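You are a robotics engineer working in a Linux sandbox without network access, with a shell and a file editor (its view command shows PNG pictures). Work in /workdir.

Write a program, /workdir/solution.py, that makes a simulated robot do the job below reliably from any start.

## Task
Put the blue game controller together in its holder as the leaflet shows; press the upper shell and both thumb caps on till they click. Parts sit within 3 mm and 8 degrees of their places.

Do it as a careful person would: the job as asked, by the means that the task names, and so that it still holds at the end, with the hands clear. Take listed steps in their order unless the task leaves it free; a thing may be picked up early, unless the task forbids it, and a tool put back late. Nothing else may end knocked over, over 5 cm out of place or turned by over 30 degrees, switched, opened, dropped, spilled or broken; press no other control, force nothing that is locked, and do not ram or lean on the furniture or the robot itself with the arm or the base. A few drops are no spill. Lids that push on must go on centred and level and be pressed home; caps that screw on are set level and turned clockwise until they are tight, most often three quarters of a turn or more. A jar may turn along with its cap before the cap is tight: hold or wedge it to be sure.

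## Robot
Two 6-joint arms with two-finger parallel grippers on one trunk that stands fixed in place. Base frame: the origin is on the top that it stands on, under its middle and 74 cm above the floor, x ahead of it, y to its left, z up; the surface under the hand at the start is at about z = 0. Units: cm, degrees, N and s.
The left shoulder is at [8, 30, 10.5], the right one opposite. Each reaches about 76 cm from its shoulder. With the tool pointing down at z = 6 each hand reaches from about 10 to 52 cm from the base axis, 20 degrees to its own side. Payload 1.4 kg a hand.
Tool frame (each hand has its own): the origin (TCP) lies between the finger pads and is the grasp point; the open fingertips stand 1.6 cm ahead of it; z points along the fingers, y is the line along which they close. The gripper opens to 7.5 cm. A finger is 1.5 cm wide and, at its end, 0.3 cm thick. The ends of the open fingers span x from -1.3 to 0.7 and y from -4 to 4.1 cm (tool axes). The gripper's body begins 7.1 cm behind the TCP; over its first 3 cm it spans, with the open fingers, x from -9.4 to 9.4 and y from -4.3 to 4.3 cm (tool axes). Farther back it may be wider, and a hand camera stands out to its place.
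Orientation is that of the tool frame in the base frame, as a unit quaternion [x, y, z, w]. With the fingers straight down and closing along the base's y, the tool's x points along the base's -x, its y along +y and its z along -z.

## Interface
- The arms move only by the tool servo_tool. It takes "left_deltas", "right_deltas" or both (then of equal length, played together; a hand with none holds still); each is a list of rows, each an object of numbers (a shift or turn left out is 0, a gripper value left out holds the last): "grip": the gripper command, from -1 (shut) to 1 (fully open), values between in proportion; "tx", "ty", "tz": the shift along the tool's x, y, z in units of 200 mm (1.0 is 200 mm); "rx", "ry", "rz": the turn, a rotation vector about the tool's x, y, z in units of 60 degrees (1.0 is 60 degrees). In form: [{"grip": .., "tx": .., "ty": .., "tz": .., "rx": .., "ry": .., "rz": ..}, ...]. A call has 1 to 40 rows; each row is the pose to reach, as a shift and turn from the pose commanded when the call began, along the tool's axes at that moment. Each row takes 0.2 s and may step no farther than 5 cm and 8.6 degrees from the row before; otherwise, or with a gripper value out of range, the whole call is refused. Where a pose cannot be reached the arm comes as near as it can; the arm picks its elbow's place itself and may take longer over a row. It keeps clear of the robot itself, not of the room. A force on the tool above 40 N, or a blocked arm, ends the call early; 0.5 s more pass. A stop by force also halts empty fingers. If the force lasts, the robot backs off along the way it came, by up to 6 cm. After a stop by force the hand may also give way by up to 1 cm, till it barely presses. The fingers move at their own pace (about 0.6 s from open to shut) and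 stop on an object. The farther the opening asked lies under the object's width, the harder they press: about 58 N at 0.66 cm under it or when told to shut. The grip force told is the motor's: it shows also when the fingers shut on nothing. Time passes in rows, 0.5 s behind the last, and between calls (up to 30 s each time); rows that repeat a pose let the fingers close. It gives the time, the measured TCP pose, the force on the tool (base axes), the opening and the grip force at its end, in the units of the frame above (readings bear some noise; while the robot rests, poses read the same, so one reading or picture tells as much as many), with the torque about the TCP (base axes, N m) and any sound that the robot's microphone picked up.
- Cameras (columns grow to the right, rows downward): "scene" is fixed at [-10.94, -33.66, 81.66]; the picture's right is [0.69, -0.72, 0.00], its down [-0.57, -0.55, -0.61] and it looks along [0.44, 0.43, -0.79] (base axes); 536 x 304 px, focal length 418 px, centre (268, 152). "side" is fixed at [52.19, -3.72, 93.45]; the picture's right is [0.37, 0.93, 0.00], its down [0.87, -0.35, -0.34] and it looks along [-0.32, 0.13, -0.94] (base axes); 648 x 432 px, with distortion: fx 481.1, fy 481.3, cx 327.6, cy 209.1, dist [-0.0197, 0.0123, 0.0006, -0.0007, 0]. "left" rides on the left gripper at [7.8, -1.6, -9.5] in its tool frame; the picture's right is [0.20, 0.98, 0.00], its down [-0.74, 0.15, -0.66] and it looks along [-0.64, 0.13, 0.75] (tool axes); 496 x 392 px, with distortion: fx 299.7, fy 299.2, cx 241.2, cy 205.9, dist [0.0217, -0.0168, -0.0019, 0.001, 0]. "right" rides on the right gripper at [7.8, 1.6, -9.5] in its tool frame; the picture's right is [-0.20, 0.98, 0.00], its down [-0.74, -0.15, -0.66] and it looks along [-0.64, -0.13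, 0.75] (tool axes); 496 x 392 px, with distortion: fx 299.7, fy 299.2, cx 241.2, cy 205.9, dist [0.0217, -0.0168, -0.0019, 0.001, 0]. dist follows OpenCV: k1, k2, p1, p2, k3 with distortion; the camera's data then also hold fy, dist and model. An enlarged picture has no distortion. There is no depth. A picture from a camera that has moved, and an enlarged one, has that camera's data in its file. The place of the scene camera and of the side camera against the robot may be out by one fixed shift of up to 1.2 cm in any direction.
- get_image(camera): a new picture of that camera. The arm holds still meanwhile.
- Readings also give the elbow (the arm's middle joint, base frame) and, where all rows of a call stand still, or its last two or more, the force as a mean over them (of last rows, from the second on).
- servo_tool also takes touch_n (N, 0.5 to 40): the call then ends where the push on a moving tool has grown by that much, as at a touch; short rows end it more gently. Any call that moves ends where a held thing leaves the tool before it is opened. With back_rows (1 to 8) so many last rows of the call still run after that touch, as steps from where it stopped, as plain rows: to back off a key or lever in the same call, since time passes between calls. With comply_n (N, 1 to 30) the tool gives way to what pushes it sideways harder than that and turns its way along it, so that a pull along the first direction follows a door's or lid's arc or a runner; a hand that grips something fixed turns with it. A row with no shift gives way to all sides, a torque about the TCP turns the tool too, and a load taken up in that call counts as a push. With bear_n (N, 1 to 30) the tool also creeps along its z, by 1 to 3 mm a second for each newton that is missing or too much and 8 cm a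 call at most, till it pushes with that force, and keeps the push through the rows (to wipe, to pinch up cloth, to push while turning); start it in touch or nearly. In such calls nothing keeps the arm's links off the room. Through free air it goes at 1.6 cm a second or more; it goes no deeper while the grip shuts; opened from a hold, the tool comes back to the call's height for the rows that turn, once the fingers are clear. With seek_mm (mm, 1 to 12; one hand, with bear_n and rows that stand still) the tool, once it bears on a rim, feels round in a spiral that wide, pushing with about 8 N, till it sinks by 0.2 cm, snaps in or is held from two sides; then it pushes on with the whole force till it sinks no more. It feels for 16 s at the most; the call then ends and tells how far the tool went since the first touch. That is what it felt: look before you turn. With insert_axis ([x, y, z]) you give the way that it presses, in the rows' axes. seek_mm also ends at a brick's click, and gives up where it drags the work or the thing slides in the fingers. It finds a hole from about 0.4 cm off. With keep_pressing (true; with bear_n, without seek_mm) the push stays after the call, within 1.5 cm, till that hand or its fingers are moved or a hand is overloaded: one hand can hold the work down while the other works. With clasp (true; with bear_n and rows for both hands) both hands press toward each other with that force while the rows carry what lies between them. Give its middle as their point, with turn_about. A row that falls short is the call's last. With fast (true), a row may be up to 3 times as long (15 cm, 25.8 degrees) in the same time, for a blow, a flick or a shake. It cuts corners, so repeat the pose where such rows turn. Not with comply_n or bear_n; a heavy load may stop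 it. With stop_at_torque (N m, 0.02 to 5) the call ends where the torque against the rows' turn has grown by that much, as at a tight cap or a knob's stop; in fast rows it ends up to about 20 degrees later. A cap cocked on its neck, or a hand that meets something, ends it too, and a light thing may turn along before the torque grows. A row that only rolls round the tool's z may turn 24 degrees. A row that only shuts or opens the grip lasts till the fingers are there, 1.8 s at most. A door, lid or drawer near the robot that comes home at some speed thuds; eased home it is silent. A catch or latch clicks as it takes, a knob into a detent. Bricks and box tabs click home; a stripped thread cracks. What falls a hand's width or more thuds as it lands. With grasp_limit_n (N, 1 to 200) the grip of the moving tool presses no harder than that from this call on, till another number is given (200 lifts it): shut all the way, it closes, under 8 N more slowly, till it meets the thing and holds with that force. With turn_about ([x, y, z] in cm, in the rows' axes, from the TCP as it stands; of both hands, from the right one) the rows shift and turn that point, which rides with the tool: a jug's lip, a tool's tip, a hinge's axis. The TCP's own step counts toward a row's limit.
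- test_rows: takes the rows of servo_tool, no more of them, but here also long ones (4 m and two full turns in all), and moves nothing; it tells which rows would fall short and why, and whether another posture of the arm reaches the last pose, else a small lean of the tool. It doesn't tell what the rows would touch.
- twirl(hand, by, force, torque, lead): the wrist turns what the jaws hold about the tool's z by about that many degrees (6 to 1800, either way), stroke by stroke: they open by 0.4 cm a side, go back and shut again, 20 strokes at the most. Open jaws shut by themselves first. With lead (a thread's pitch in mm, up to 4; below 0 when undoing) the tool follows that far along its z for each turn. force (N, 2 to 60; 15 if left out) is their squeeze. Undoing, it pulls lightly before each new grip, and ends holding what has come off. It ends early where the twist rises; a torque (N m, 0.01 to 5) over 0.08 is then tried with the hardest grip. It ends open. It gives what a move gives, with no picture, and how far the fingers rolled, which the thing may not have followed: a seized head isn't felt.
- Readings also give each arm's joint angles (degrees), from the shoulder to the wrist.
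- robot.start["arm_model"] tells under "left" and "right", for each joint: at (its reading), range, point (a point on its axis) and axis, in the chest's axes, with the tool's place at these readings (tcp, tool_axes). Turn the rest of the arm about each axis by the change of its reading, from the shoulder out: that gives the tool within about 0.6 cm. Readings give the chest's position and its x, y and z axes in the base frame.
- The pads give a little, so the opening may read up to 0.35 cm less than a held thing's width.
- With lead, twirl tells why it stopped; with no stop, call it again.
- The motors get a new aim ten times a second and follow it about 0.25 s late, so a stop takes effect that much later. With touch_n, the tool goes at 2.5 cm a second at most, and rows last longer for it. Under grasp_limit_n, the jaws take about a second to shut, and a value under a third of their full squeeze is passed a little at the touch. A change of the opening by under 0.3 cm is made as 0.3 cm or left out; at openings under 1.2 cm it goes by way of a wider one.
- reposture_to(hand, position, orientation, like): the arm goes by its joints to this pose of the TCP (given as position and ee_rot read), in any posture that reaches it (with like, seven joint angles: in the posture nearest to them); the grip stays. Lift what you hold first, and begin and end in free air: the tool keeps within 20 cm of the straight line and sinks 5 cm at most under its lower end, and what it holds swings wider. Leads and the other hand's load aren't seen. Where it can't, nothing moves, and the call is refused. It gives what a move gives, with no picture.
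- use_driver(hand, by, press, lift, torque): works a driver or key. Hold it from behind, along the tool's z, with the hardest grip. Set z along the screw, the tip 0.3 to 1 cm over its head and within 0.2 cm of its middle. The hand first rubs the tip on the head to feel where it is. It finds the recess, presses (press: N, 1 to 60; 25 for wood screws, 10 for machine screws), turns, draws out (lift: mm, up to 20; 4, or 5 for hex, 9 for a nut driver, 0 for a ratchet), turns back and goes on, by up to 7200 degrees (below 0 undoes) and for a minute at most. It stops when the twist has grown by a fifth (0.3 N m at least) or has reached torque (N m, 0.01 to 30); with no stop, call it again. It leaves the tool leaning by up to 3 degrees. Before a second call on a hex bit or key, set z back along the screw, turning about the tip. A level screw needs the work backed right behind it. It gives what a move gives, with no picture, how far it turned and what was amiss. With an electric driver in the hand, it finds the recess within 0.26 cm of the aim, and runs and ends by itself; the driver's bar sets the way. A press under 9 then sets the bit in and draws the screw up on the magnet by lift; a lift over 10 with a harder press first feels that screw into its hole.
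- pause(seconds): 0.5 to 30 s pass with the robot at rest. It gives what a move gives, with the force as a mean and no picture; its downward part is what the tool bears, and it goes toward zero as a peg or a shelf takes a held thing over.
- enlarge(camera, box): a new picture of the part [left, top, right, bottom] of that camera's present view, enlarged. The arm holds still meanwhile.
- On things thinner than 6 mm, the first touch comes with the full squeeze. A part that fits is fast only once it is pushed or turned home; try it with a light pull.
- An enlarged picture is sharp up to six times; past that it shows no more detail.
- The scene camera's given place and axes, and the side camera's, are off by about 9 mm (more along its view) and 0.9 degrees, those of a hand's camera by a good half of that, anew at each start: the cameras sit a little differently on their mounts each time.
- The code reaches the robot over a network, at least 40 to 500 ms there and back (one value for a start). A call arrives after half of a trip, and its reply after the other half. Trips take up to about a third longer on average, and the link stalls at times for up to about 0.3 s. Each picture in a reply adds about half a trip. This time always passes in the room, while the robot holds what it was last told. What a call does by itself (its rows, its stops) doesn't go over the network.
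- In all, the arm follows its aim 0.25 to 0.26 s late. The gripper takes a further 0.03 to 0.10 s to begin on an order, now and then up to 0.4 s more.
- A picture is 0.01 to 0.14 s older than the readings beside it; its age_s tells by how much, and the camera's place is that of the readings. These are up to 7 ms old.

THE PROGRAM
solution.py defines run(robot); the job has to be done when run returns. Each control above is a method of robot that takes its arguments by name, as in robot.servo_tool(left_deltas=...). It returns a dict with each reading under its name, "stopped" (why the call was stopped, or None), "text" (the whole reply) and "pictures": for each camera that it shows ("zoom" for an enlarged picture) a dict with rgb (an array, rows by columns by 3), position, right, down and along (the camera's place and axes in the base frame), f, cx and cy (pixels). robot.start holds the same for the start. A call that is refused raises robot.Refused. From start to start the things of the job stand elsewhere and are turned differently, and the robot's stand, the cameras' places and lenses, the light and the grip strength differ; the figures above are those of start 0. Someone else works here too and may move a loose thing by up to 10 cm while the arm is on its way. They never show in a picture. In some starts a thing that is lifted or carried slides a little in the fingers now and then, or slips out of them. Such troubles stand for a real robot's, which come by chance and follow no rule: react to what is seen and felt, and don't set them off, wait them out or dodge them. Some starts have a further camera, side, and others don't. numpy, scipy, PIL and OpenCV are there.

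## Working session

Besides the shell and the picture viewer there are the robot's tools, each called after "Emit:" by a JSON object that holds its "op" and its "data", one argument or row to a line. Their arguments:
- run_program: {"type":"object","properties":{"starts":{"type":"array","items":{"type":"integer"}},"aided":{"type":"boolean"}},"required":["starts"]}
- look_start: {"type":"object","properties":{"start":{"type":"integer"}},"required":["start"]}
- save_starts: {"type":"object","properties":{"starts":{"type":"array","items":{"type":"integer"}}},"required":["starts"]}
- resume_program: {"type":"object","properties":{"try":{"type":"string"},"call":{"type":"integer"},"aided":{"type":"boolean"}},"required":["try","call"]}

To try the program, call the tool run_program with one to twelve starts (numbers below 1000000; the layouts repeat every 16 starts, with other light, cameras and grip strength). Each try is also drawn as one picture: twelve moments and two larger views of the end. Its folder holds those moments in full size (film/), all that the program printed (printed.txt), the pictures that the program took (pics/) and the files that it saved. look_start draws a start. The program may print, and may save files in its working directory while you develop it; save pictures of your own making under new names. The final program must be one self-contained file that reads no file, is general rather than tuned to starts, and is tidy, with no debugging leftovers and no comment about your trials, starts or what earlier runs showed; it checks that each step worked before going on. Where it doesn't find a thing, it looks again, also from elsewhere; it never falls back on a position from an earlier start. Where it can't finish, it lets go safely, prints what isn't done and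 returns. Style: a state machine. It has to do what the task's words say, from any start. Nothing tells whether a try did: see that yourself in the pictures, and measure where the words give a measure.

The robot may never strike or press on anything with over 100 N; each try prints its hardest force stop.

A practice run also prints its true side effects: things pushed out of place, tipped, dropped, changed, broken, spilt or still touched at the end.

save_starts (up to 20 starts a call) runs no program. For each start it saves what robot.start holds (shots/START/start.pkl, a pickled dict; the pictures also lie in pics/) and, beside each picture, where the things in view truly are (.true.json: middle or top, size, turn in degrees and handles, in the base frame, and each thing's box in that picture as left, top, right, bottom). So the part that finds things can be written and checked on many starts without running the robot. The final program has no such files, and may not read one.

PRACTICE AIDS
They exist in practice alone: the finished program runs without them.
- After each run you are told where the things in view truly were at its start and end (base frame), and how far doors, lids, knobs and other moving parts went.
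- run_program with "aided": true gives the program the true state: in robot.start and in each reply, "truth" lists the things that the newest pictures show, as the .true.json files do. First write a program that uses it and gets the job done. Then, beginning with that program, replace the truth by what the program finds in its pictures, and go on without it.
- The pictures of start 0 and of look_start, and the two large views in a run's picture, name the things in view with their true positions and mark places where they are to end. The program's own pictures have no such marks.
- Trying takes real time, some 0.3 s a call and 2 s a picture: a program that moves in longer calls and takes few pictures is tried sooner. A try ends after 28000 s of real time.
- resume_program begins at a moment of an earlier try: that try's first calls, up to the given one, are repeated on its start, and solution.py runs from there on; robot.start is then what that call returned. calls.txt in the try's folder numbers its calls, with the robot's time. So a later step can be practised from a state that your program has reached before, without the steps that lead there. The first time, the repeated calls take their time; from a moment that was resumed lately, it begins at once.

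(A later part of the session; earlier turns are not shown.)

```bash
cd /workdir && cat src/h_*.py src/i_*.py
```

```text
# ---------------------------------------------------------------- the bench and what lies on it

CELL, CLUTTER_HEIGHT = 0.5, 2.4
CELLS = np.stack(np.meshgrid(np.arange(4, 72, CELL), np.arange(-55, 90, CELL), [0.0], indexing="ij"), -1)[:, :, 0]
EMPTY_HOLDER = joined([(PLATE, np.eye(4)), (LOWER_SHELL, np.eye(4))])
FACING_YAW = -90.0


def at_cells(grid, points):
    index = np.round((points[..., :2] - CELLS[0, 0, :2]) / CELL).astype(int)
    return grid[tuple(np.moveaxis(np.clip(index, 0, np.array(grid.shape) - 1), -1, 0))]


def in_sight(view, cells, solids, slant):
    """Which cells a view shows, at less than `slant` degrees from straight above."""
    pixels, depth = view.project(cells)
    eye = view.pose[:3, 3]
    shown = view.holds(pixels, 4) & (depth > 1)
    shown &= np.linalg.norm(cells[..., :2] - eye[:2], axis=-1) < eye[2] * np.tan(np.radians(slant))
    for solid in solids:
        shown[shown] = ~solid.hides(eye, cells[shown], 0.4)
    return shown


class TopView:
    """A view laid out on the table's cells, with its colours told against the table's."""

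    def __init__(self, view, shown):
        colours = opponent(view.sample(view.project(CELLS)[0]))
        greenest = np.quantile(colours[shown, 1], 0.6)
        table = np.median(colours[shown & (colours[..., 1] <= greenest)], axis=0)
        light, red, yellow = np.moveaxis(colours - table, -1, 0)
        self.view, self.shown = view, shown
        self.bare = (np.hypot(red, yellow) < 0.11) & (light < 0.3)
        grey = (red > 0.08) & (yellow > -0.3)
        self.tints = {"warm": (red > 0.25) & (yellow > 0.3), "blue": yellow < -0.3,
                      "green": (red < -0.11) & (yellow > -0.2), "light": grey & (light > 0.15),
                      "dark": grey & (light < -0.22) & (yellow < 0.2)}

    def blobs(self, tint, height):
        """Middle, area and length of each patch of a tint, for things of about this height."""
        mask = ndimage.binary_closing(self.tints[tint] & self.shown, np.ones((3, 3)))
        labels, count = ndimage.label(mask, np.ones((3, 3)))
        for label in range(1, count + 1):
            cells = CELLS[labels == label]
            middle = self.view.on_plane(self.view.project(cells.mean(0))[0], height)[0]
            yield middle, len(cells) * CELL ** 2, 2 * np.linalg.norm(cells - cells.mean(0), axis=1).max()


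class Clutter:
    """The cells on which something stands, as one obstacle."""

    def __init__(self, taken):
        self.distance = ndimage.distance_transform_edt(~taken) * CELL

    def gaps(self, points):
        return np.maximum(at_cells(self.distance, points), points[..., 2] - CLUTTER_HEIGHT)


class Bench:
    """What is known about the holder, the parts and the table round them."""

    def __init__(self, link):
        self.left, self.right = Hand(link, "left"), Hand(link, "right")
        self.cameras = [Camera(link, name) for name in ("scene", "side") if name in link.start["pictures"]]
        self.parts = controller_parts()
        self.built = {"plate": (PLATE, np.eye(4)), "lower shell": (LOWER_SHELL, np.eye(4))}
        self.free, self.taken = np.zeros((2, *CELLS.shape[:2]), bool)
        self.holder = self.relief = self.furniture = self.table = None

    # ------------------------------------------------ the holder

    def find_holder(self, camera):
        """Look for the lower shell on its plate."""
        view = camera.look()
        shown = in_sight(view, CELLS, [], 72) & (CELLS[..., 0] < 55) & (np.abs(CELLS[..., 1] - 10) < 50)
        if shown.sum() < 400:
            return False
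        fits = [best_fit(camera.look(middle, 28), EMPTY_HOLDER, [flat(*middle[:2], 0, FACING_YAW + yaw) for yaw in range(-30, 31, 5)],
                         3.0, (1, 1, *camera.doubt, 6), camera.in_front())
                for middle, area, _ in TopView(view, shown).blobs("blue", RIM) if area > 30]
        best = max(fits, key=lambda fit: fit.score, default=None)
        if best is not None and best.score > 0.3:
            self.put_holder(flat(*best.pose[:2, 3], 0, yaw_of(best.pose)))
        return self.holder is not None

    def put_holder(self, T):
        self.holder, self.furniture = T, furniture(T)
        local = apply(inv(T), CELLS)
        self.table = (local[..., 0] > -31.5) & (local[..., 1] < 37)
        self.table &= np.all([solid.gaps(CELLS) > 0 for solid in self.furniture], axis=0)
        self.relief = Relief(self.assembly()[0], T)

    def set_built(self, part, built):
        self.built.pop(part.name, None)
        if built:
            self.built[part.name] = (part.mesh, part.seat)
        self.relief, part.pose = Relief(self.assembly()[0], self.holder), None

    def over_holder(self, point, margin=0.0):
        return bounds(PLATE, self.holder).gaps(np.r_[point[:2], -2.0]) < margin

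    def assembly(self, names=None):
        """The named things in the holder as one mesh, and the others as placed meshes."""
        names = list(self.built) if names is None else names
        return (joined([self.built[name] for name in names if name in self.built]),
                [(mesh, self.holder @ T) for name, (mesh, T) in self.built.items() if name not in names])

    def assembly_height(self):
        return self.assembly()[0].points[:, 2].max()

    def sight_holder(self, camera, view, radius):
        """Fit the holder, if the view shows it."""
        corners = apply(self.holder, OUTLINE @ np.eye(2, 3))
        if in_sight(view, corners, self.blinds(camera), 66).mean() < 0.5:
            return None
        mesh, front = self.assembly()[0], camera.in_front()
        guess = sweep(view, mesh, [self.holder @ flat(yaw=yaw) for yaw in (-6, -3, 0, 3, 6)], radius, front)
        if not guess:
            return None
        fit = close_fit([view], mesh, guess[0][1], (1, 1, *camera.doubt, 4), front)
        return fit if fit.score > 0.42 else None

    # ------------------------------------------------ the parts

    def blinds(self, camera):
        """Solids that hide the table from a camera."""
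        return self.furniture + (gripper_solids(camera.pose, camera.opening) if isinstance(camera, Hand) else [])

    def surroundings(self, camera, view, point):
        """The placed meshes that a view may show round a part at a point."""
        return camera.in_front() + [backdrop(view, self.assembly()[0], self.holder)] * int(self.over_holder(point, 2.0))

    def lies_flat(self, part, T):
        return tilt_of(T) < 5.5 and (T[2, 3] < 0.75 or not part.broad) and not self.over_holder(apply(T, part.middle))

    @staticmethod
    def slack(camera, part, tilt=None):
        """How far a part may seem to be off.  A small one that stands on the table can't tell the hand's tilt."""
        spin = 0.01 if part.round else 6
        if tilt is not None:
            return 1, 1, 0.1 * tilt, tilt, tilt, spin
        return 1, 1, camera.doubt[0], *(camera.doubt[1:] if part.broad else (0.1, 0.1)), spin

    def locate(self, camera, view, part, near, radius):
        """Fit a part within a radius of a point: upright, or else leaning on something or tipped over."""
        others, place = self.surroundings(camera, view, near), flat(*near[:2], self.relief.height(near))
        upright = best_fit(view, part.mesh, [place @ T for T in part.upright], radius, self.slack(camera, part), others)
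        on_table = not self.over_holder(near)
        if on_table and (upright.score > 0.62 or not (part.broad or part.fallen)):
            return upright
        middle = apply(upright.pose, part.middle)
        guesses = [flat(*middle[:2], place[2, 3]) @ part.resting(upright.pose[:3, :3] @ turn((x, y, 0)))
                   for x, y in itertools.product((-14, 0, 14), repeat=2)]
        fits = [best_fit(view, part.mesh, guesses, 1.0, self.slack(camera, part, 8), others)]
        if part.fallen and part.tipped:
            fits.append(best_fit(view, part.mesh, [place @ T for T in part.tipped], radius, self.slack(camera, part, 8), others, 5))
        askew = max(fits, key=lambda fit: fit.score)
        better = askew.score > upright.score + 0.06 * on_table and not self.lies_flat(part, askew.pose)
        return askew if better else upright

    def missing(self):
        """The parts that aren't known to lie anywhere; of two that look alike only the first."""
        loose = [part for part in self.parts if part.name not in self.built]
        return [part for k, part in enumerate(loose)
                if part.pose is None and all(part.mesh is not other.mesh for other in loose[:k])]

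    def lose(self, part):
        """Note that a part may now lie anywhere and anyhow."""
        part.pose = None
        for other in self.parts:
            other.fallen |= other.mesh is part.mesh

    def search(self, camera):
        """Look for the missing parts on the table in a camera's view."""
        view = camera.look()
        holder = self.sight_holder(camera, view, 5.0)
        if holder is not None:
            camera.anchor(holder, self.holder)
            view.pose = self.holder @ inv(holder.pose) @ view.pose
        shown = in_sight(view, CELLS, self.blinds(camera) + [bounds(PLATE, self.holder)], 66) & self.table
        if shown.sum() < 200:
            return
        top = TopView(view, shown)
        for tint in top.tints:
            for middle, area, length in top.blobs(tint, 1.0):
                parts = [part for part in self.missing() if part.tint == tint and length < 25
                         and 1 / (1 + part.fallen) <= area / part.areas[0] and area / part.areas[1] <= 1 + part.fallen]
                known = [apply(part.pose, part.middle) for part in self.lying() if part.tint == tint]
                if parts and all(norm(point[:2] - middle[:2]) > 2.0 for point in known):
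                    size = max(norm(part.size) for part in parts)
                    self.identify(camera, parts, middle, 1.0 + max(size / 8, (length - size) / 2))
        self.chart(camera, view)

    def search_holder(self, camera, part, first):
        """Look over the holder bit by bit for a part that has fallen on it, beginning near a point."""
        span = 4.0 if part.broad else 2.5
        spots = apply(self.holder, [(x, y, 1.5) for x in np.linspace(span - 10, 10 - span, round(10 / span))
                                    for y in np.linspace(span - 6.5, 6.5 - span, round(6.5 / span))])
        best = 0.0
        for spot in sorted(spots, key=lambda spot: norm(spot - first)):
            fit = self.locate(camera, camera.look(spot, norm(part.size) + 2 * span), part, spot, span)
            if fit.score > max(best, part.least_score(fit.pose) + 0.05) and not self.is_built(part, fit.pose):
                best, part.pose = fit.score, fit.pose
            if best > 0.6:
                break

    def is_built(self, part, T):
        """Whether what has been taken for a part is really a like one in its seat."""
        return any(other.name in self.built and other.tint == part.tint
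                   and norm((apply(self.holder @ other.seat, other.middle) - apply(T, part.middle))[:2]) < 1.2
                   for other in self.parts)

    def identify(self, camera, parts, middle, radius):
        """Take a closer look at a blob that may be one of some parts."""
        view = camera.look(middle, max(norm(part.size) for part in parts) + 2 * radius)
        rivals = [part for part in self.parts if part.tint == parts[0].tint and part.name not in self.built
                  and (part in parts or norm(part.size - parts[0].size) < 0.1 and part.mesh is not parts[0].mesh)]
        fit, part = max(((self.locate(camera, view, part, middle, radius), part) for part in rivals), key=lambda pair: pair[0].score)
        if part in parts and fit.score > part.least_score(fit.pose):
            part.pose = flat(*fit.pose[:2, 3], 0, yaw_of(fit.pose)) if self.lies_flat(part, fit.pose) else fit.pose

    def lying_on(self, part):
        """A part that lies on top of this one, if any."""
        points = apply(part.pose, part.outline)
        return next((other for other in self.lying(part)
                     if apply(other.pose, other.outline)[:, 2].mean() > points[:, 2].mean() + 0.5
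                     and (bounds(other.mesh, other.pose).gaps(points) < -0.4).mean() > 0.08), None)

    def lying(self, but=None):
        return [part for part in self.parts if part.pose is not None and part is not but]

    # ------------------------------------------------ room on the table

    def things(self, but=None):
        """Solids round the holder and the parts."""
        return ([bounds(PLATE, self.holder), bounds(self.assembly(list(self.built)[1:])[0], self.holder)]
                + [bounds(part.mesh, part.pose) for part in self.lying(but)])

    def chart(self, camera, view, held=()):
        """Note which cells a hand's view shows bare and which taken by things that aren't known."""
        shown = in_sight(view, CELLS, self.blinds(camera) + self.things() + list(held), 58) & self.table
        if isinstance(camera, Hand) and shown.sum() > 200:
            bare = ndimage.binary_closing(TopView(view, shown).bare | ~shown, border_value=1)
            self.free[shown], self.taken[shown] = bare[shown], ~bare[shown]

    def covered_by(self, part):
        return np.zeros_like(self.free) if part.pose is None else bounds(part.mesh, part.pose).gaps(CELLS) < 1.2

    def room(self, hand, part=None):
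        """The obstacles for a hand: the fixed ones, and the loose ones too if it is to handle a part."""
        loose = []
        if part is not None:
            loose = self.things(part)[2:] + [self.relief, Clutter(self.taken & ~self.covered_by(part) | ~self.table)]
        return Room(hand, self.right if hand is self.left else self.left, self.furniture, loose)

    def elbow_room(self, part, own_place):
        """For each cell, the distance to the nearest one on which the part can't be set down."""
        free = np.where(self.covered_by(part), own_place, self.free) & self.table
        free &= np.all([thing.gaps(CELLS) > 0 for thing in self.things(part)], axis=0)
        return ndimage.distance_transform_edt(ndimage.binary_closing(free)) * CELL

    def viewpoint(self, unseen):
        """The hand and pose that show the most of the unseen cells, and all the cells that they show."""
        cells, options = CELLS[unseen][::8], []
        for hand in (self.left, self.right):
            room = self.room(hand)
            for (radius, height, pitch), bearing, roll in itertools.product(
                    ((14, 12, 5), (24, 12, 0), (34, 12, 0), (44, 12, 0), (24, 20, 18), (34, 20, 18)),
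                    range(-80, 81, 16), (-105, -70, -35, 0, 35, 70, 105)):
                T = room.waypoint(radius, bearing, 0, height) @ pose(rotation=turn((0, -pitch, 0)) @ turn((0, 0, roll)))
                T = T @ pose(rotation=turn((0, 15 * (abs(roll) > 60), 0)))
                options.append((self.shows(hand, T, cells).sum() * (1.0 if hand is self.left else 0.6), hand, T, room))
        for gain, hand, T, room in sorted(options, key=lambda option: -option[0]):
            if gain > 12 and room.cost(T, FULL_OPENING, 0.0) < 5 and room.route(T, FULL_OPENING):
                return hand, T, self.shows(hand, T, CELLS)
        return None

    def shows(self, hand, T, cells):
        hand.lens.pose = T @ hand.mount
        return in_sight(hand.lens, cells, self.furniture[:2] + gripper_solids(T, FULL_OPENING), 55)

    def work_area(self):
        """The cells on which parts may lie: from the side wall to the next station, within reach."""
        reach = np.min([np.linalg.norm(CELLS[..., :2] - hand.arm.base, axis=-1) for hand in (self.left, self.right)], 0)
        return self.table & (apply(inv(self.holder), CELLS)[..., 0] < 40) & (reach > 7) & (reach < 60) & (CELLS[..., 0] > 8)


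# ---------------------------------------------------------------- planning a move

HOVER, RAKE_WAY = 5.5, 9.0
LEANS = (0, 15, -15, 27, -30, 36, 43)


class Move:
    """One handling of a part that lies at `source`.  `grasp` is the tool's pose in the part's frame.

    The part goes to its seat, unless it has a `spot` on the table to be set down at, turned as in
    `rest`, or is only raked along the table by `pull`.
    """

    def __init__(self, cost, hand, part, hold, grasp, source, opening):
        self.cost, self.hand, self.part, self.hold = cost, hand, part, hold
        self.grasp, self.source, self.opening = grasp, source, opening
        self.rest, self.spot, self.pull = part.upright[0], None, None

    def at_hand(self):
        """Whether the hand already stands over the part as this move needs it."""
        offset = inv(self.source @ self.grasp) @ self.hand.pose
        return norm(offset[:2, 3]) < 3.5 and angle_between(np.eye(4), offset) < 20


class Planner:
    """Chooses how to bring a part to its seat: at once, or by way of a free spot on the table."""

    def __init__(self, bench, part):
        self.bench, self.part = bench, part
        self.rooms = {hand: bench.room(hand, part) for hand in (bench.left, bench.right)}
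        free = bench.room(bench.left)
        self.seating = {hold: free.cost(bench.holder @ part.seat @ hold.tool(), hold.width + 1, 2.0)
                        for hold in part.holds}

    def priced(self, move):
        tool = move.source @ move.grasp
        move.cost += self.rooms[move.hand].cost(tool, move.opening, HOVER) + self.part.misgiving(tool)
        move.cost -= 2.5 * move.at_hand()
        return move

    def picks(self, hand, sources, hold, lean=0.0, cant=0.0, extra=0.0):
        """The feasible moves that take the part from some poses with a given hold."""
        grasp, moves = hold.tool(lean, cant), []
        for T in sources:
            for slack, risk in ((1.6, 0.0), (0.9, 3.0)):
                opening = min(max(hold.width, 0.8) + slack, FULL_OPENING)
                moves.append(self.priced(Move(extra + risk, hand, self.part, hold, grasp, T, opening)))
                if moves[-1].cost < extra + 3:
                    break
        return [move for move in moves if move.cost < np.inf]

    def direct(self, source):
        """The best move from a pose to the seat, or None."""
        holds = [hold for hold in self.part.holds if self.seating[hold] < np.inf]
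        if self.part.round:
            holds = sorted(holds, key=self.seating.get)[:1]
        sources = self.part.turned(source)
        moves = [move for hold in holds for move in self.picks(self.bench.left, sources, hold, extra=self.seating[hold])]
        return min(moves, key=lambda move: move.cost, default=None)

    def liftings(self):
        """Moves that lift the part as it is."""
        part, moves = self.part, []
        holds = part.holds[:1] if part.round else part.holds + part.spare_holds
        for lean, cant in itertools.chain(zip(LEANS, itertools.repeat(0)), itertools.product((15, -15, 32), (14, -14))):
            awkward = (lean / 18) ** 2 + abs(cant) / 3
            if sum(move.cost < awkward for move in moves) > 1:
                continue
            for hand, hold in itertools.product(self.rooms, holds):
                if not cant or hold.width < 2.3 and not part.broad:
                    offside = norm(hold.middle) / 4 * (hold not in part.holds) + (hold.width < 0.6)
                    moves += self.picks(hand, part.turned(part.pose), hold, lean, cant, awkward + offside)
        return moves

    def rightings(self):
        """Moves that take the tipped part leaning one way, and set it down leaning the other."""
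        part, moves = self.part, []
        for hold, lean in itertools.product(part.righting_holds(), LEANS):
            grasp = hold.tool(lean)
            ways = [DOWN @ pose(rotation=turn((0, -other, 0))) @ inv(grasp) for other in range(-30, 44)]
            rest = part.resting(min(ways, key=tilt_of)[:3, :3])
            rest = raised(rest, max(0.25 - lowest_tip(rest @ grasp, 0), 0))
            extra = max(tilt_of(rest) - 12, 0) / 1.5 + 20 * (tilt_of(rest) > tilt_of(part.pose) - 30) + (lean / 30) ** 2
            for hand in self.rooms:
                for move in self.picks(hand, [part.pose], hold, lean, extra=extra):
                    move.rest = rest
                    moves.append(move)
        return moves

    def rakings(self):
        """Moves that reach behind the part and draw it away from the furniture."""
        bench, part, moves = self.bench, self.part, []
        elbow_room = bench.elbow_room(part, True)

        def crowding(T):
            return sum(max(12 - solid.gaps(apply(T, part.middle)), 0) ** 2 for solid in bench.furniture) / 10

        for hand, yaw, lean in itertools.product(self.rooms, range(0, 360, 15), (15, 27, 36)):
            behind = turn((0, 0, yaw))[:, 0]
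            reach = (part.outline @ behind).max() + 1.2 + part.size[2] * np.tan(np.radians(lean))
            hold, pull = Hold(yaw, 2.0, 0.35, reach * behind[:2]), -RAKE_WAY * part.pose[:3, :3] @ behind
            end = pose(pull) @ part.pose
            way = [apply(pose(share * pull) @ part.pose, part.outline) for share in (0.5, 0.75, 1.0)]
            if crowding(end) < crowding(part.pose) - 2 and at_cells(elbow_room, np.vstack(way)).min() > 0:
                cost = 5 + crowding(end) + abs(wrap(yaw, 90)) / 15 + self.rooms[hand].cost(end @ hold.tool(lean), 2.0, HOVER)
                moves.append(self.priced(Move(cost, hand, part, hold, hold.tool(lean), part.pose, 2.0)))
                moves[-1].pull = pull
        return [move for move in moves if move.cost < np.inf]

    def spots(self, move, elbow_room):
        """Free places on the table as (awkwardness, x, y), the best first."""
        cells, room = CELLS[::5, ::5], elbow_room[::5, ::5]
        reach = [np.linalg.norm(cells[..., :2] - arm.base, axis=-1) for arm in (move.hand.arm, self.bench.left.arm)]
        way = sum(np.linalg.norm(cells - T[:3, 3], axis=-1) for T in (move.source, self.bench.holder))
        cost = sum(((distance - 30) / 14) ** 2 for distance in reach) + way / 30
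        cost += np.maximum(self.part.size[0] / 2 + 3 - room, 0) / 2
        fits = room > self.part.size[1] / 3 + 0.8
        return sorted(zip(cost[fits], *cells[fits].T[:2]))[:60]

    def relay(self, moves, own_place=False):
        """Give one of the moves a free spot, if possible one from which the part goes straight to its seat."""
        part, best, least = self.part, None, np.inf
        elbow_room = self.bench.elbow_room(part, own_place)
        for awkward, x, y in self.spots(moves[0], elbow_room):
            for place in (flat(x, y, 0, yaw) for yaw in range(0, 360, 30)):
                room = at_cells(elbow_room, apply(place @ moves[0].rest, part.outline)).min()
                base = awkward + max(2.5 - room, 0) ** 2 * 2
                if room < 0.8 or base + moves[0].cost > least - 0.5:
                    continue
                cost, k = min((base + move.cost + self.rooms[move.hand].cost(place @ move.rest @ move.grasp, move.opening, HOVER), k)
                              for k, move in enumerate(moves[:4]))
                if cost < least:
                    onward = self.direct(place @ part.resting(turn((0, 0, yaw_of(moves[k].rest)))))
                    cost += 30 + 2 * self.bench.left.arm.distance(place) if onward is None else onward.cost
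                    if cost < least:
                        best, least, spot = moves[k], cost, place @ moves[k].rest
        if best is not None:
            best.spot = spot
        return best

    def choose(self, to_seat):
        """The next move; one that only sets the part down elsewhere, unless it may go `to_seat`."""
        part, tipped = self.part, tilt_of(self.part.pose) > 40
        direct = self.direct(part.pose) if to_seat and not tipped else None
        if direct is not None and direct.cost < 4:
            return direct
        moves = sorted(self.rightings() if tipped else self.liftings(), key=lambda move: move.cost)
        least = moves[0].cost if moves else np.inf
        if direct is not None and direct.cost < least + 5:
            return direct
        flat_on_table = self.bench.lies_flat(part, part.pose)
        if least > 10 and part.broad and flat_on_table:
            rake = min(self.rakings(), key=lambda move: move.cost, default=None)
            if rake is not None and rake.cost < least:
                return rake
        return (self.relay(moves, to_seat and flat_on_table) if moves else None) or direct
```

```bash
cd /workdir && cat src/j_*.py
```

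```text
# ---------------------------------------------------------------- the state machine

class Job:
    """Each state is a method that does one step, checks it and returns the next state.

    `part` is the next one to be built in, `cover` one that has to make way first, and `grip` the
    pose of the held part in the tool's frame.  `unsettled` tells that something has gone wrong
    at the holder, so that what is built has to be looked over.
    """

    def __init__(self, robot):
        self.link = Link(robot)
        self.bench = Bench(self.link)
        self.hand, self.part = self.bench.left, self.bench.parts[0]
        self.cover = self.move = self.grip = None
        self.placed = self.unsettled = False

    def run(self):
        state = self.find_holder
        while state is not None:
            try:
                state = state()
            except Setback as setback:
                print(f"{self.part.name}: {setback}")
                self.part.setbacks += 1
                state = self.recover if self.part.setbacks <= 12 else self.give_up

    # ------------------------------------------------ states: finding things

    def find_holder(self):
        bench = self.bench
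        for hand in (bench.left, bench.right):
            hand.calibrate()
        for _ in range(3):
            if any(bench.find_holder(camera) for camera in (*bench.cameras, bench.left, bench.right)):
                return self.take_bearings
            for hand in (bench.left, bench.right):
                hand.go(raised(hand.pose, 6))
        print("the holder isn't in sight")
        return self.give_up

    def take_bearings(self):
        """Look at the holder from above, and from now on reckon with the place that the hand sees."""
        bench, hand = self.bench, self.bench.left
        if not any(self.overlook_holder(yaw) for yaw in (0, -40, 40)):
            print("the hand camera doesn't show the holder")
            return self.give_up
        bench.put_holder(flat(*(hand.read - hand.pose)[:2, 3]) @ bench.holder)
        hand.error[:2] = 0
        return self.survey

    def survey(self):
        """Look over the whole work area, for the parts and for free room."""
        self.bench.search(self.bench.left)
        for count, hand in enumerate(self.tour(), 1):
            self.bench.search(hand)
            if count >= 3 and not self.bench.missing():
                break
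        return self.next_part

    def next_part(self):
        part = next((part for part in self.bench.parts if part.name not in self.bench.built), None)
        if part is None:
            return self.finish
        self.part, self.placed, self.link.clicks = part, False, 0
        return self.plan

    def search(self):
        """Look for the part again; if it doesn't show, clear away what may cover it."""
        bench, part = self.bench, self.part
        for _ in self.looks_around():
            if part.pose is not None:
                return self.plan
        covers = [other for other in bench.lying() if other.broad and not other.shifted]
        self.cover = max(covers, key=lambda other: (other.pose[2, 3], -other.size[0]), default=None)
        if self.cover is None:
            part.setbacks += 3
            bench.lose(part)
            raise Setback("not found")
        return self.plan

    def review(self):
        """See that the parts which are built in still sit in their places."""
        bench, hand = self.bench, self.bench.left
        hidden = ("battery",) if "board" in bench.built else ()
        parts = [] if "upper shell" in bench.built else bench.parts
        for part in [part for part in parts if part.name in bench.built and part.name not in hidden]:
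            bench.set_built(part, False)
            self.travel(hand, self.hovering(self.easiest(part, part.holds)[1]), FULL_OPENING)
            if self.sits(part):
                bench.set_built(part, True)
            else:
                print(f"{part.name}: knocked out of its place")
                bench.lose(part)
        self.unsettled = False
        return self.next_part

    # ------------------------------------------------ states: fetching a part

    def plan(self):
        if self.cover is None or self.cover.pose is None:
            if self.part.pose is None:
                return self.search
            self.cover = self.bench.lying_on(self.part)
        part = self.cover or self.part
        if self.unsettled and not self.bench.over_holder(apply(part.pose, part.middle)):
            return self.review
        self.choose_move(part)
        return self.approach

    def approach(self):
        """Hover over the part, and see that it still lies there and can be taken as planned."""
        bench, part, hand = self.bench, self.move.part, self.move.hand
        self.travel(hand, self.hovering(self.move.source @ self.move.grasp), self.move.opening)
        if not hand.calibrated:
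            hand.calibrate()
        middle = apply(part.pose, part.middle)
        if bench.over_holder(middle):
            self.anchor_at_holder(1.5)
        fit = bench.locate(hand, hand.look(middle, norm(part.size) + 6), part, middle, 3.0)
        if fit.score < part.least_score(fit.pose) or bench.is_built(part, fit.pose):
            part.pose = None
            part.false_places.append(middle)
            raise Setback(f"the {part.name} isn't where it was seen")
        self.take_note(fit)
        bench.chart(hand, hand.look())
        if bench.lying_on(part) is not None:
            self.cover = bench.lying_on(part)
            return self.plan
        self.choose_move(part)
        if not self.move.at_hand():
            return self.approach
        if not hand.reaches(self.move.source @ self.move.grasp):
            part.failed_grasps.append(self.move.source @ self.move.grasp)
            return self.plan
        return self.come_down

    def come_down(self):
        """Lower the fingers round the part in stages, with a look after each."""
        bench, hand, move, part = self.bench, self.hand, self.move, self.move.part
        part.pose = move.source
        tips = lowest_tip(part.pose @ move.grasp, move.opening)
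        top = apply(part.pose, part.outline)[:, 2].max()
        for rise in (max(top + 1.5, HOVER - 1) - tips, top + 0.6 - tips, 0.1):
            self.check(hand.go(backed(part.pose @ move.grasp, rise), move.opening, pace=3.0 if rise > 1.5 else 1.0))
            middle = apply(part.pose, part.middle)
            view = hand.look(middle, norm(part.size) + 1)
            slack = bench.slack(hand, part, None if bench.lies_flat(part, part.pose) else 3)
            fit = close_fit([view], part.mesh, part.pose, slack, bench.surroundings(hand, view, middle), 0.6)
            if fit.score < 0.25:
                part.pose = None
                raise Setback(f"the {part.name} has gone from under the hand")
            self.take_note(fit)
        self.check(hand.settle(part.pose @ move.grasp))
        return self.grasp if move.pull is None else self.rake

    def rake(self):
        """Draw the part over the table."""
        hand, move, start = self.hand, self.move, self.hand.put_right(self.hand.aim)
        hand.go(pose(move.pull) @ start, pace=0.6, gain=0.0)
        move.part.pose = pose(0.85 * (hand.pose - start)[:3, 3] * (1, 1, 0)) @ move.part.pose
        hand.go(pose(0.92 * move.pull) @ start, gain=0.0)
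        self.withdraw()
        return self.plan

    def grasp(self):
        """Shut the fingers and lift the part."""
        hand, move, part = self.hand, self.move, self.move.part
        hand.set_fingers(0, grasp_limit_n=9 if part.soft else 30)
        self.grip = inv(hand.pose) @ part.pose
        self.grip[1, 3] -= apply(self.grip, move.hold.pinch)[1]
        part.pose = None
        if not (self.holding() and self.fit_held([self.view_of_held()], shift=(0.2, 0.2, 0.06))):
            part.failed_grasps.append(move.source @ move.grasp)
            self.let_go(move.opening)
            self.bench.lose(part)
            raise Setback(f"the fingers didn't get hold of the {part.name}")
        self.check(hand.go(self.hovering(hand.pose), pace=1.5, gain=0.0))
        self.check_hold()
        return self.carry if move.spot is None else self.set_aside

    def set_aside(self):
        """Set the part down on a free spot."""
        bench, hand, move, part = self.bench, self.hand, self.move, self.move.part
        for _ in range(3):
            self.travel(hand, self.hovering(move.spot @ inv(self.grip)))
            self.check_hold()
            bench.chart(hand, hand.look(), [block(hand.pose @ self.grip, part.mesh.points.min(0), part.mesh.points.max(0))])
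            if at_cells(bench.taken, apply(move.spot, part.outline)).mean() < 0.1 or not Planner(bench, part).relay([move]):
                break
        self.fit_held([self.view_of_held()])
        goal = move.spot @ inv(self.grip)
        goal = raised(goal, max(0.2 - lowest_tip(goal, 0), 0))
        self.check(hand.settle(raised(goal, 1.0), within=0.15))
        hand.go(raised(goal, -0.45), pace=0.3, gain=0.0)
        self.check_hold()
        rotation = move.spot[:3, :3] if tilt_of(move.spot) > 40 else turn((0, 0, yaw_of(move.spot)))
        part.pose = flat(*self.held_middle()[:2]) @ part.resting(rotation)
        part.shifted, self.cover = True, None
        self.let_go(move.opening)
        return self.plan

    # ------------------------------------------------ states: seating a part

    def carry(self):
        self.travel(self.hand, self.hovering(self.over_seat(0)))
        self.measure(wide=True)
        return self.insert

    def insert(self):
        """Line the part up just over its seat and lower it; where it catches, try again."""
        hand, part = self.hand, self.part
        hover = part.entry + 0.3
        self.check(hand.go(self.over_seat(hover + 0.3), pace=1.0))
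        for gain in (0.9, 0.7, 0.5, 0.5):
            self.check(hand.go(self.over_seat(hover), gain=gain))
            miss = self.measure()
            if gain < 0.9 and norm(miss[:2]) < 0.08 and norm(miss[3:]) < 1.0:
                break
        gain = 0.4
        for attempt in range(12):
            aside = flat(yaw=137 * attempt) @ flat(0.02 * max(attempt - 3, 0))
            hand.go(pose(aside[:3, 3]) @ self.over_seat(hover), gain=gain)
            hand.go(pose(aside[:3, 3]) @ self.over_seat(-0.45), pace=0.4, gain=0.0)
            if self.link.clicks or self.measure()[2] < part.home:
                return self.release
            gain = np.array([0.5, 0.5, 0, 0, 0, 0.5])
        raise Setback("it doesn't go into its seat")

    def release(self):
        self.hand.go(self.over_seat(0.1), gain=0.0)
        self.let_go(self.move.hold.width + 0.6)
        self.placed, self.part.pressings = True, 0
        return self.inspect

    def inspect(self):
        """See that the part sits in its place, and that it has clicked if it should."""
        part = self.part
        clicked = bool(part.presses and self.link.clicks)
        if not self.sits(part) and not clicked:
            self.placed = False
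            self.bench.lose(part)
            raise Setback("it isn't in its place")
        if clicked or not part.presses:
            self.bench.set_built(part, True)
            return self.next_part
        if part.pressings <= len(part.presses):
            return self.press
        self.placed, part.pose = False, self.seat(part)
        raise Setback("it doesn't click")

    def press(self):
        """Press the part from above with the fingertips, harder and harder until it clicks."""
        hand, part = self.hand, self.part
        hold, touch = self.easiest(part, part.presses[part.pressings % len(part.presses)])
        part.pressings += 1
        if angle_between(hand.pose, touch) > 20:
            self.travel(hand, raised(touch, 3.0))
            self.sight_seat(part)
        hand.set_fingers(hold.width, grasp_limit_n=20)
        self.check(hand.settle(raised(touch, 0.7), pace=1.0))
        hand.go(touch, pace=0.3, gain=0.0)
        start, depth = hand.put_right(hand.aim), 0.0
        while not self.link.clicks and depth < 10:
            depth += 0.6 if hand.force[2] < 30 else 0.2
            if hand.go(raised(start, -depth), pace=0.2, gain=0.0):
                break
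        hand.go(start, pace=0.5, gain=0.0)
        hand.go(self.hovering(raised(touch, 2.0)), pace=1.0, gain=0.0)
        return self.inspect

    # ------------------------------------------------ states: setbacks and the end

    def recover(self):
        """After a setback: get the hand clear, and go on from what there is."""
        bench, hand, move = self.bench, self.hand, self.move
        if bench.relief is None or move is None:
            return self.find_holder
        self.unsettled |= bench.over_holder(hand.pose[:3, 3], 4.0)
        if self.grip is not None and self.link.clicks and move.part.presses:
            return self.release
        if self.grip is not None:
            hand.set_fingers(0)
            if self.holding():
                hand.go(self.hovering(hand.pose), pace=1.0, gain=0.0)
                if not Planner(bench, move.part).relay([move]):
                    move.spot = move.source
                return self.set_aside
            print(f"{move.part.name}: slipped out of the fingers")
            self.grip = None
            bench.lose(move.part)
        elif move.part.pose is not None and move.at_hand():
            move.part.failed_grasps.append(move.source @ move.grasp)
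        self.withdraw()
        return self.inspect if self.placed else self.plan

    def give_up(self):
        """Put down what is held, and tell what isn't done."""
        hand = self.hand
        with contextlib.suppress(Setback):
            if self.grip is not None:
                if self.holding():
                    self.travel(hand, self.hovering(self.move.source @ self.move.grasp))
                    hand.go(self.move.source @ self.move.grasp, pace=0.5, touch_n=8)
                self.let_go(self.move.opening)
            if self.move is not None:
                self.withdraw()
        print("not done:", ", ".join(part.name for part in self.bench.parts if part.name not in self.bench.built))
        return None

    def finish(self):
        with contextlib.suppress(Setback):
            self.travel(self.hand, self.hand.home, FULL_OPENING)
        print("the controller is assembled")
        return None

    # ------------------------------------------------ moving

    @staticmethod
    def check(stopped):
        if stopped:
            raise Setback(stopped)

    def holding(self):
        width = self.move.hold.width
        return max(width - (0.9 if self.move.part.soft else 0.55), 0.15) < self.hand.opening < width + 0.65

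    def check_hold(self):
        if not self.holding():
            raise Setback(f"the fingers stand {self.hand.opening:.1f} cm apart, not {self.move.hold.width:.1f}")

    def choose_move(self, part):
        part.moves += 1
        move = Planner(self.bench, part).choose(to_seat=part is self.part and not self.unsettled)
        if move is None or part.moves > 60:
            part.pose = self.cover = None
            raise Setback(f"no way to fetch the {part.name}")
        self.move = move

    def easiest(self, part, holds):
        """The hold that suits the arm best at a part's seat, and the tool's pose there."""
        room = self.bench.room(self.bench.left)
        options = [(hold, self.seat(part) @ hold.tool()) for hold in holds]
        return min(options, key=lambda option: room.cost(option[1], option[0].width + 1, 2.0))

    def hovering(self, tool):
        """The pose over a tool pose at which the fingers and what they hold clear all things on the table."""
        low = apply(tool, (0, 0, FINGER_TIP))[2]
        if self.grip is not None:
            low = min(low, apply(tool @ self.grip, self.move.part.outline)[:, 2].min())
        tops = [apply(part.pose, part.outline)[:, 2].max() + 1.5 for part in self.bench.lying()]
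        return backed(tool, max(max(self.bench.assembly_height() + 2.0, HOVER, *tops) - low, 0.0))

    def travel(self, hand, goal, opening=None):
        """Take a hand to a pose over the table; the other one goes home first."""
        if hand is not self.hand:
            self.travel(self.hand, self.hand.home, FULL_OPENING)
            self.hand = hand
        way = self.bench.room(hand).route(goal, opening or hand.opening)
        if way is None:
            if self.grip is None and self.move is not None:
                self.move.part.failed_grasps.append(self.move.source @ self.move.grasp)
            raise Setback("no free way")
        self.check(hand.play(way, opening) or hand.go(goal))

    def let_go(self, opening):
        self.grip = None
        self.hand.set_fingers(opening)
        self.withdraw()

    def withdraw(self):
        """Draw the fingers out along their length."""
        hand = self.hand
        if hand.pose[2, 3] < 9:
            hand.go(backed(hand.pose, 1.5), pace=0.75, gain=0.0)
            hand.go(self.hovering(backed(hand.pose, 1.5)))

    # ------------------------------------------------ looking

    def tour(self):
        """Take the hands round until their cameras have had the whole work area in view."""
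        unseen = self.bench.work_area()
        for _ in range(8):
            viewpoint = self.bench.viewpoint(unseen)
            if viewpoint is None:
                return
            hand, goal, shown = viewpoint
            self.travel(hand, goal, FULL_OPENING)
            unseen &= ~shown
            yield hand

    def looks_around(self):
        """Look for the part in one way after the other: where the hand is, with the fixed cameras,
        on the holder, and on a tour."""
        bench, part, here = self.bench, self.part, self.hand.pose[:3, 3]
        if self.hand.pose[2, 3] < 11:
            self.hand.go(backed(self.hand.pose, 12 - here[2]), FULL_OPENING)
        for camera in (self.hand, *bench.cameras):
            yield bench.search(camera)
        for yaw in (0, -50) if part.fallen and self.unsettled else ():
            self.overlook_holder(yaw)
            yield bench.search_holder(bench.left, part, here)
        for camera in itertools.chain(self.tour(), bench.cameras):
            yield bench.search(camera)
        self.unsettled |= part.fallen

    def overlook_holder(self, yaw):
        """Take the left hand high over the holder, and tell whether it shows there."""
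        hand = self.bench.left
        self.travel(hand, self.bench.holder @ flat(0, 0, 13, yaw - FACING_YAW) @ DOWN, FULL_OPENING)
        if not hand.calibrated:
            hand.calibrate()
        return self.anchor_at_holder(6.0)

    def anchor_at_holder(self, radius):
        fit = self.bench.sight_holder(self.hand, self.hand.look(), radius)
        if fit is not None:
            self.hand.anchor(fit, self.bench.holder)
        return fit is not None

    def take_note(self, fit):
        """Take over a close fit of the part on the table; if it lies flat, it also tells the hand's error."""
        part, before = self.move.part, self.hand.pose
        if self.bench.lies_flat(part, fit.pose):
            self.hand.anchor(fit, flat(*fit.pose[:2, 3], 0, yaw_of(fit.pose)))
            self.hand.error[:2] += self.hand.swing(before)[:2, :2].T @ (before - self.hand.pose)[:2, 3]
        part.pose = self.hand.pose @ inv(before) @ fit.pose

    def seat(self, part):
        return self.bench.holder @ part.seat

    def sight_seat(self, part):
        """Put the hand's pose right by the things round a part's seat, and give a close view of it."""
        bench, hand = self.bench, self.hand
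        hand.set_fingers(FULL_OPENING)
        views = [hand.look(), hand.look(apply(self.seat(part), part.middle), norm(part.size) + 3)]
        guides, others = bench.assembly(part.guides)
        others += hand.in_front() + [(part.mesh, self.seat(part))]
        fit = close_fit(views, guides, bench.holder, (1, 1, *hand.doubt, 3), others, 0.8)
        if fit.score > 0.3:
            hand.anchor(fit, bench.holder)
            views[1].pose = hand.pose @ hand.mount
        return views[1]

    def sits(self, part):
        """Whether the part shows in its seat; one that has yet to click may stand a little proud."""
        view, seat = self.sight_seat(part), self.seat(part)
        others = self.hand.in_front() + self.bench.assembly([])[1]
        fit = close_fit([view], part.mesh, seat, (0.2, 0.2, 0.2, 3, 3, 0.01 if part.round else 3), others)
        seen, expected = (apply(T, part.middle) for T in (fit.pose, seat))
        miss = step_between(seat, reckoned(seen, view.pose[:3, 3], expected, (0.06, 0.06, 0.3), part.depth_doubt) @ fit.pose)
        return fit.score > 0.3 and norm(miss[:2]) < 0.22 and abs(miss[2]) < (0.5 if part.presses else 0.2) and norm(miss[3:]) < 6

    # ------------------------------------------------ the held part

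    def over_seat(self, height):
        """The tool's pose at which the held part is so high over its seat."""
        return raised(self.seat(self.part), height) @ inv(self.grip)

    def held_middle(self):
        return apply(self.hand.pose @ self.grip, self.move.part.middle)

    def view_of_held(self):
        return self.hand.look(self.held_middle(), norm(self.move.part.size) + 1)

    def held_mesh(self):
        """The held part's shape: a soft one is squashed between the pads."""
        part, across = self.move.part, self.grip[1, :3]
        if not part.soft:
            return part.mesh
        squash = 1 - (self.hand.opening + 0.08) / self.move.hold.width
        return joined([(part.mesh, pose(rotation=np.eye(3) - squash * np.outer(across, across)))])

    def fit_held(self, views, others=(), shift=(0.05, 0.05, 0.2)):
        """See how the part sits in the fingers, if it shows.  `shift` is how far it may have slid since the last look."""
        hand, part, pinch = self.hand, self.move.part, self.move.hold.pinch
        expected = hand.pose @ self.grip
        slack = (0.3, 0.3, 0.3, *((0.7, 0.7, 0.01) if part.round else (1, 1, 3)))
        fit = close_fit(views, self.held_mesh(), expected, slack, hand.in_front() + list(others))
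        if fit.score < 0.2:
            return None
        eye = views[0].pose[:3, 3]
        self.grip = inv(hand.pose) @ reckoned(apply(fit.pose, pinch), eye, apply(expected, pinch), shift, part.depth_doubt) @ fit.pose
        return fit

    def measure(self, wide=False):
        """Fit the held part and its guides in the same pictures.  Gives the step from its seat to the part."""
        bench, hand, part = self.bench, self.hand, self.part
        self.check_hold()
        views = [hand.look(), hand.look(apply(hand.pose @ self.grip, part.focus), part.field)]
        guides, others = bench.assembly(part.guides)
        held = self.fit_held(views[::-1] if part.broad else views[1:], others + [(guides, bench.holder)])
        if held is None:
            raise Setback("it doesn't show between the fingers")
        others += hand.in_front() + [(self.held_mesh(), held.pose)]
        starts = sweep(views[0], guides, [bench.holder @ flat(yaw=yaw) for yaw in (-3, 0, 3)], 2.0, others) if wide else []
        fit = close_fit(views, guides, starts[0][1] if starts else bench.holder, (1, 1, *hand.doubt, 3), others)
        if fit.score < 0.3:
            raise Setback("the holder doesn't show as it should")
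        hand.anchor(fit, bench.holder)
        return step_between(self.seat(part), hand.pose @ self.grip)


def run(robot):
    Job(robot).run()
```

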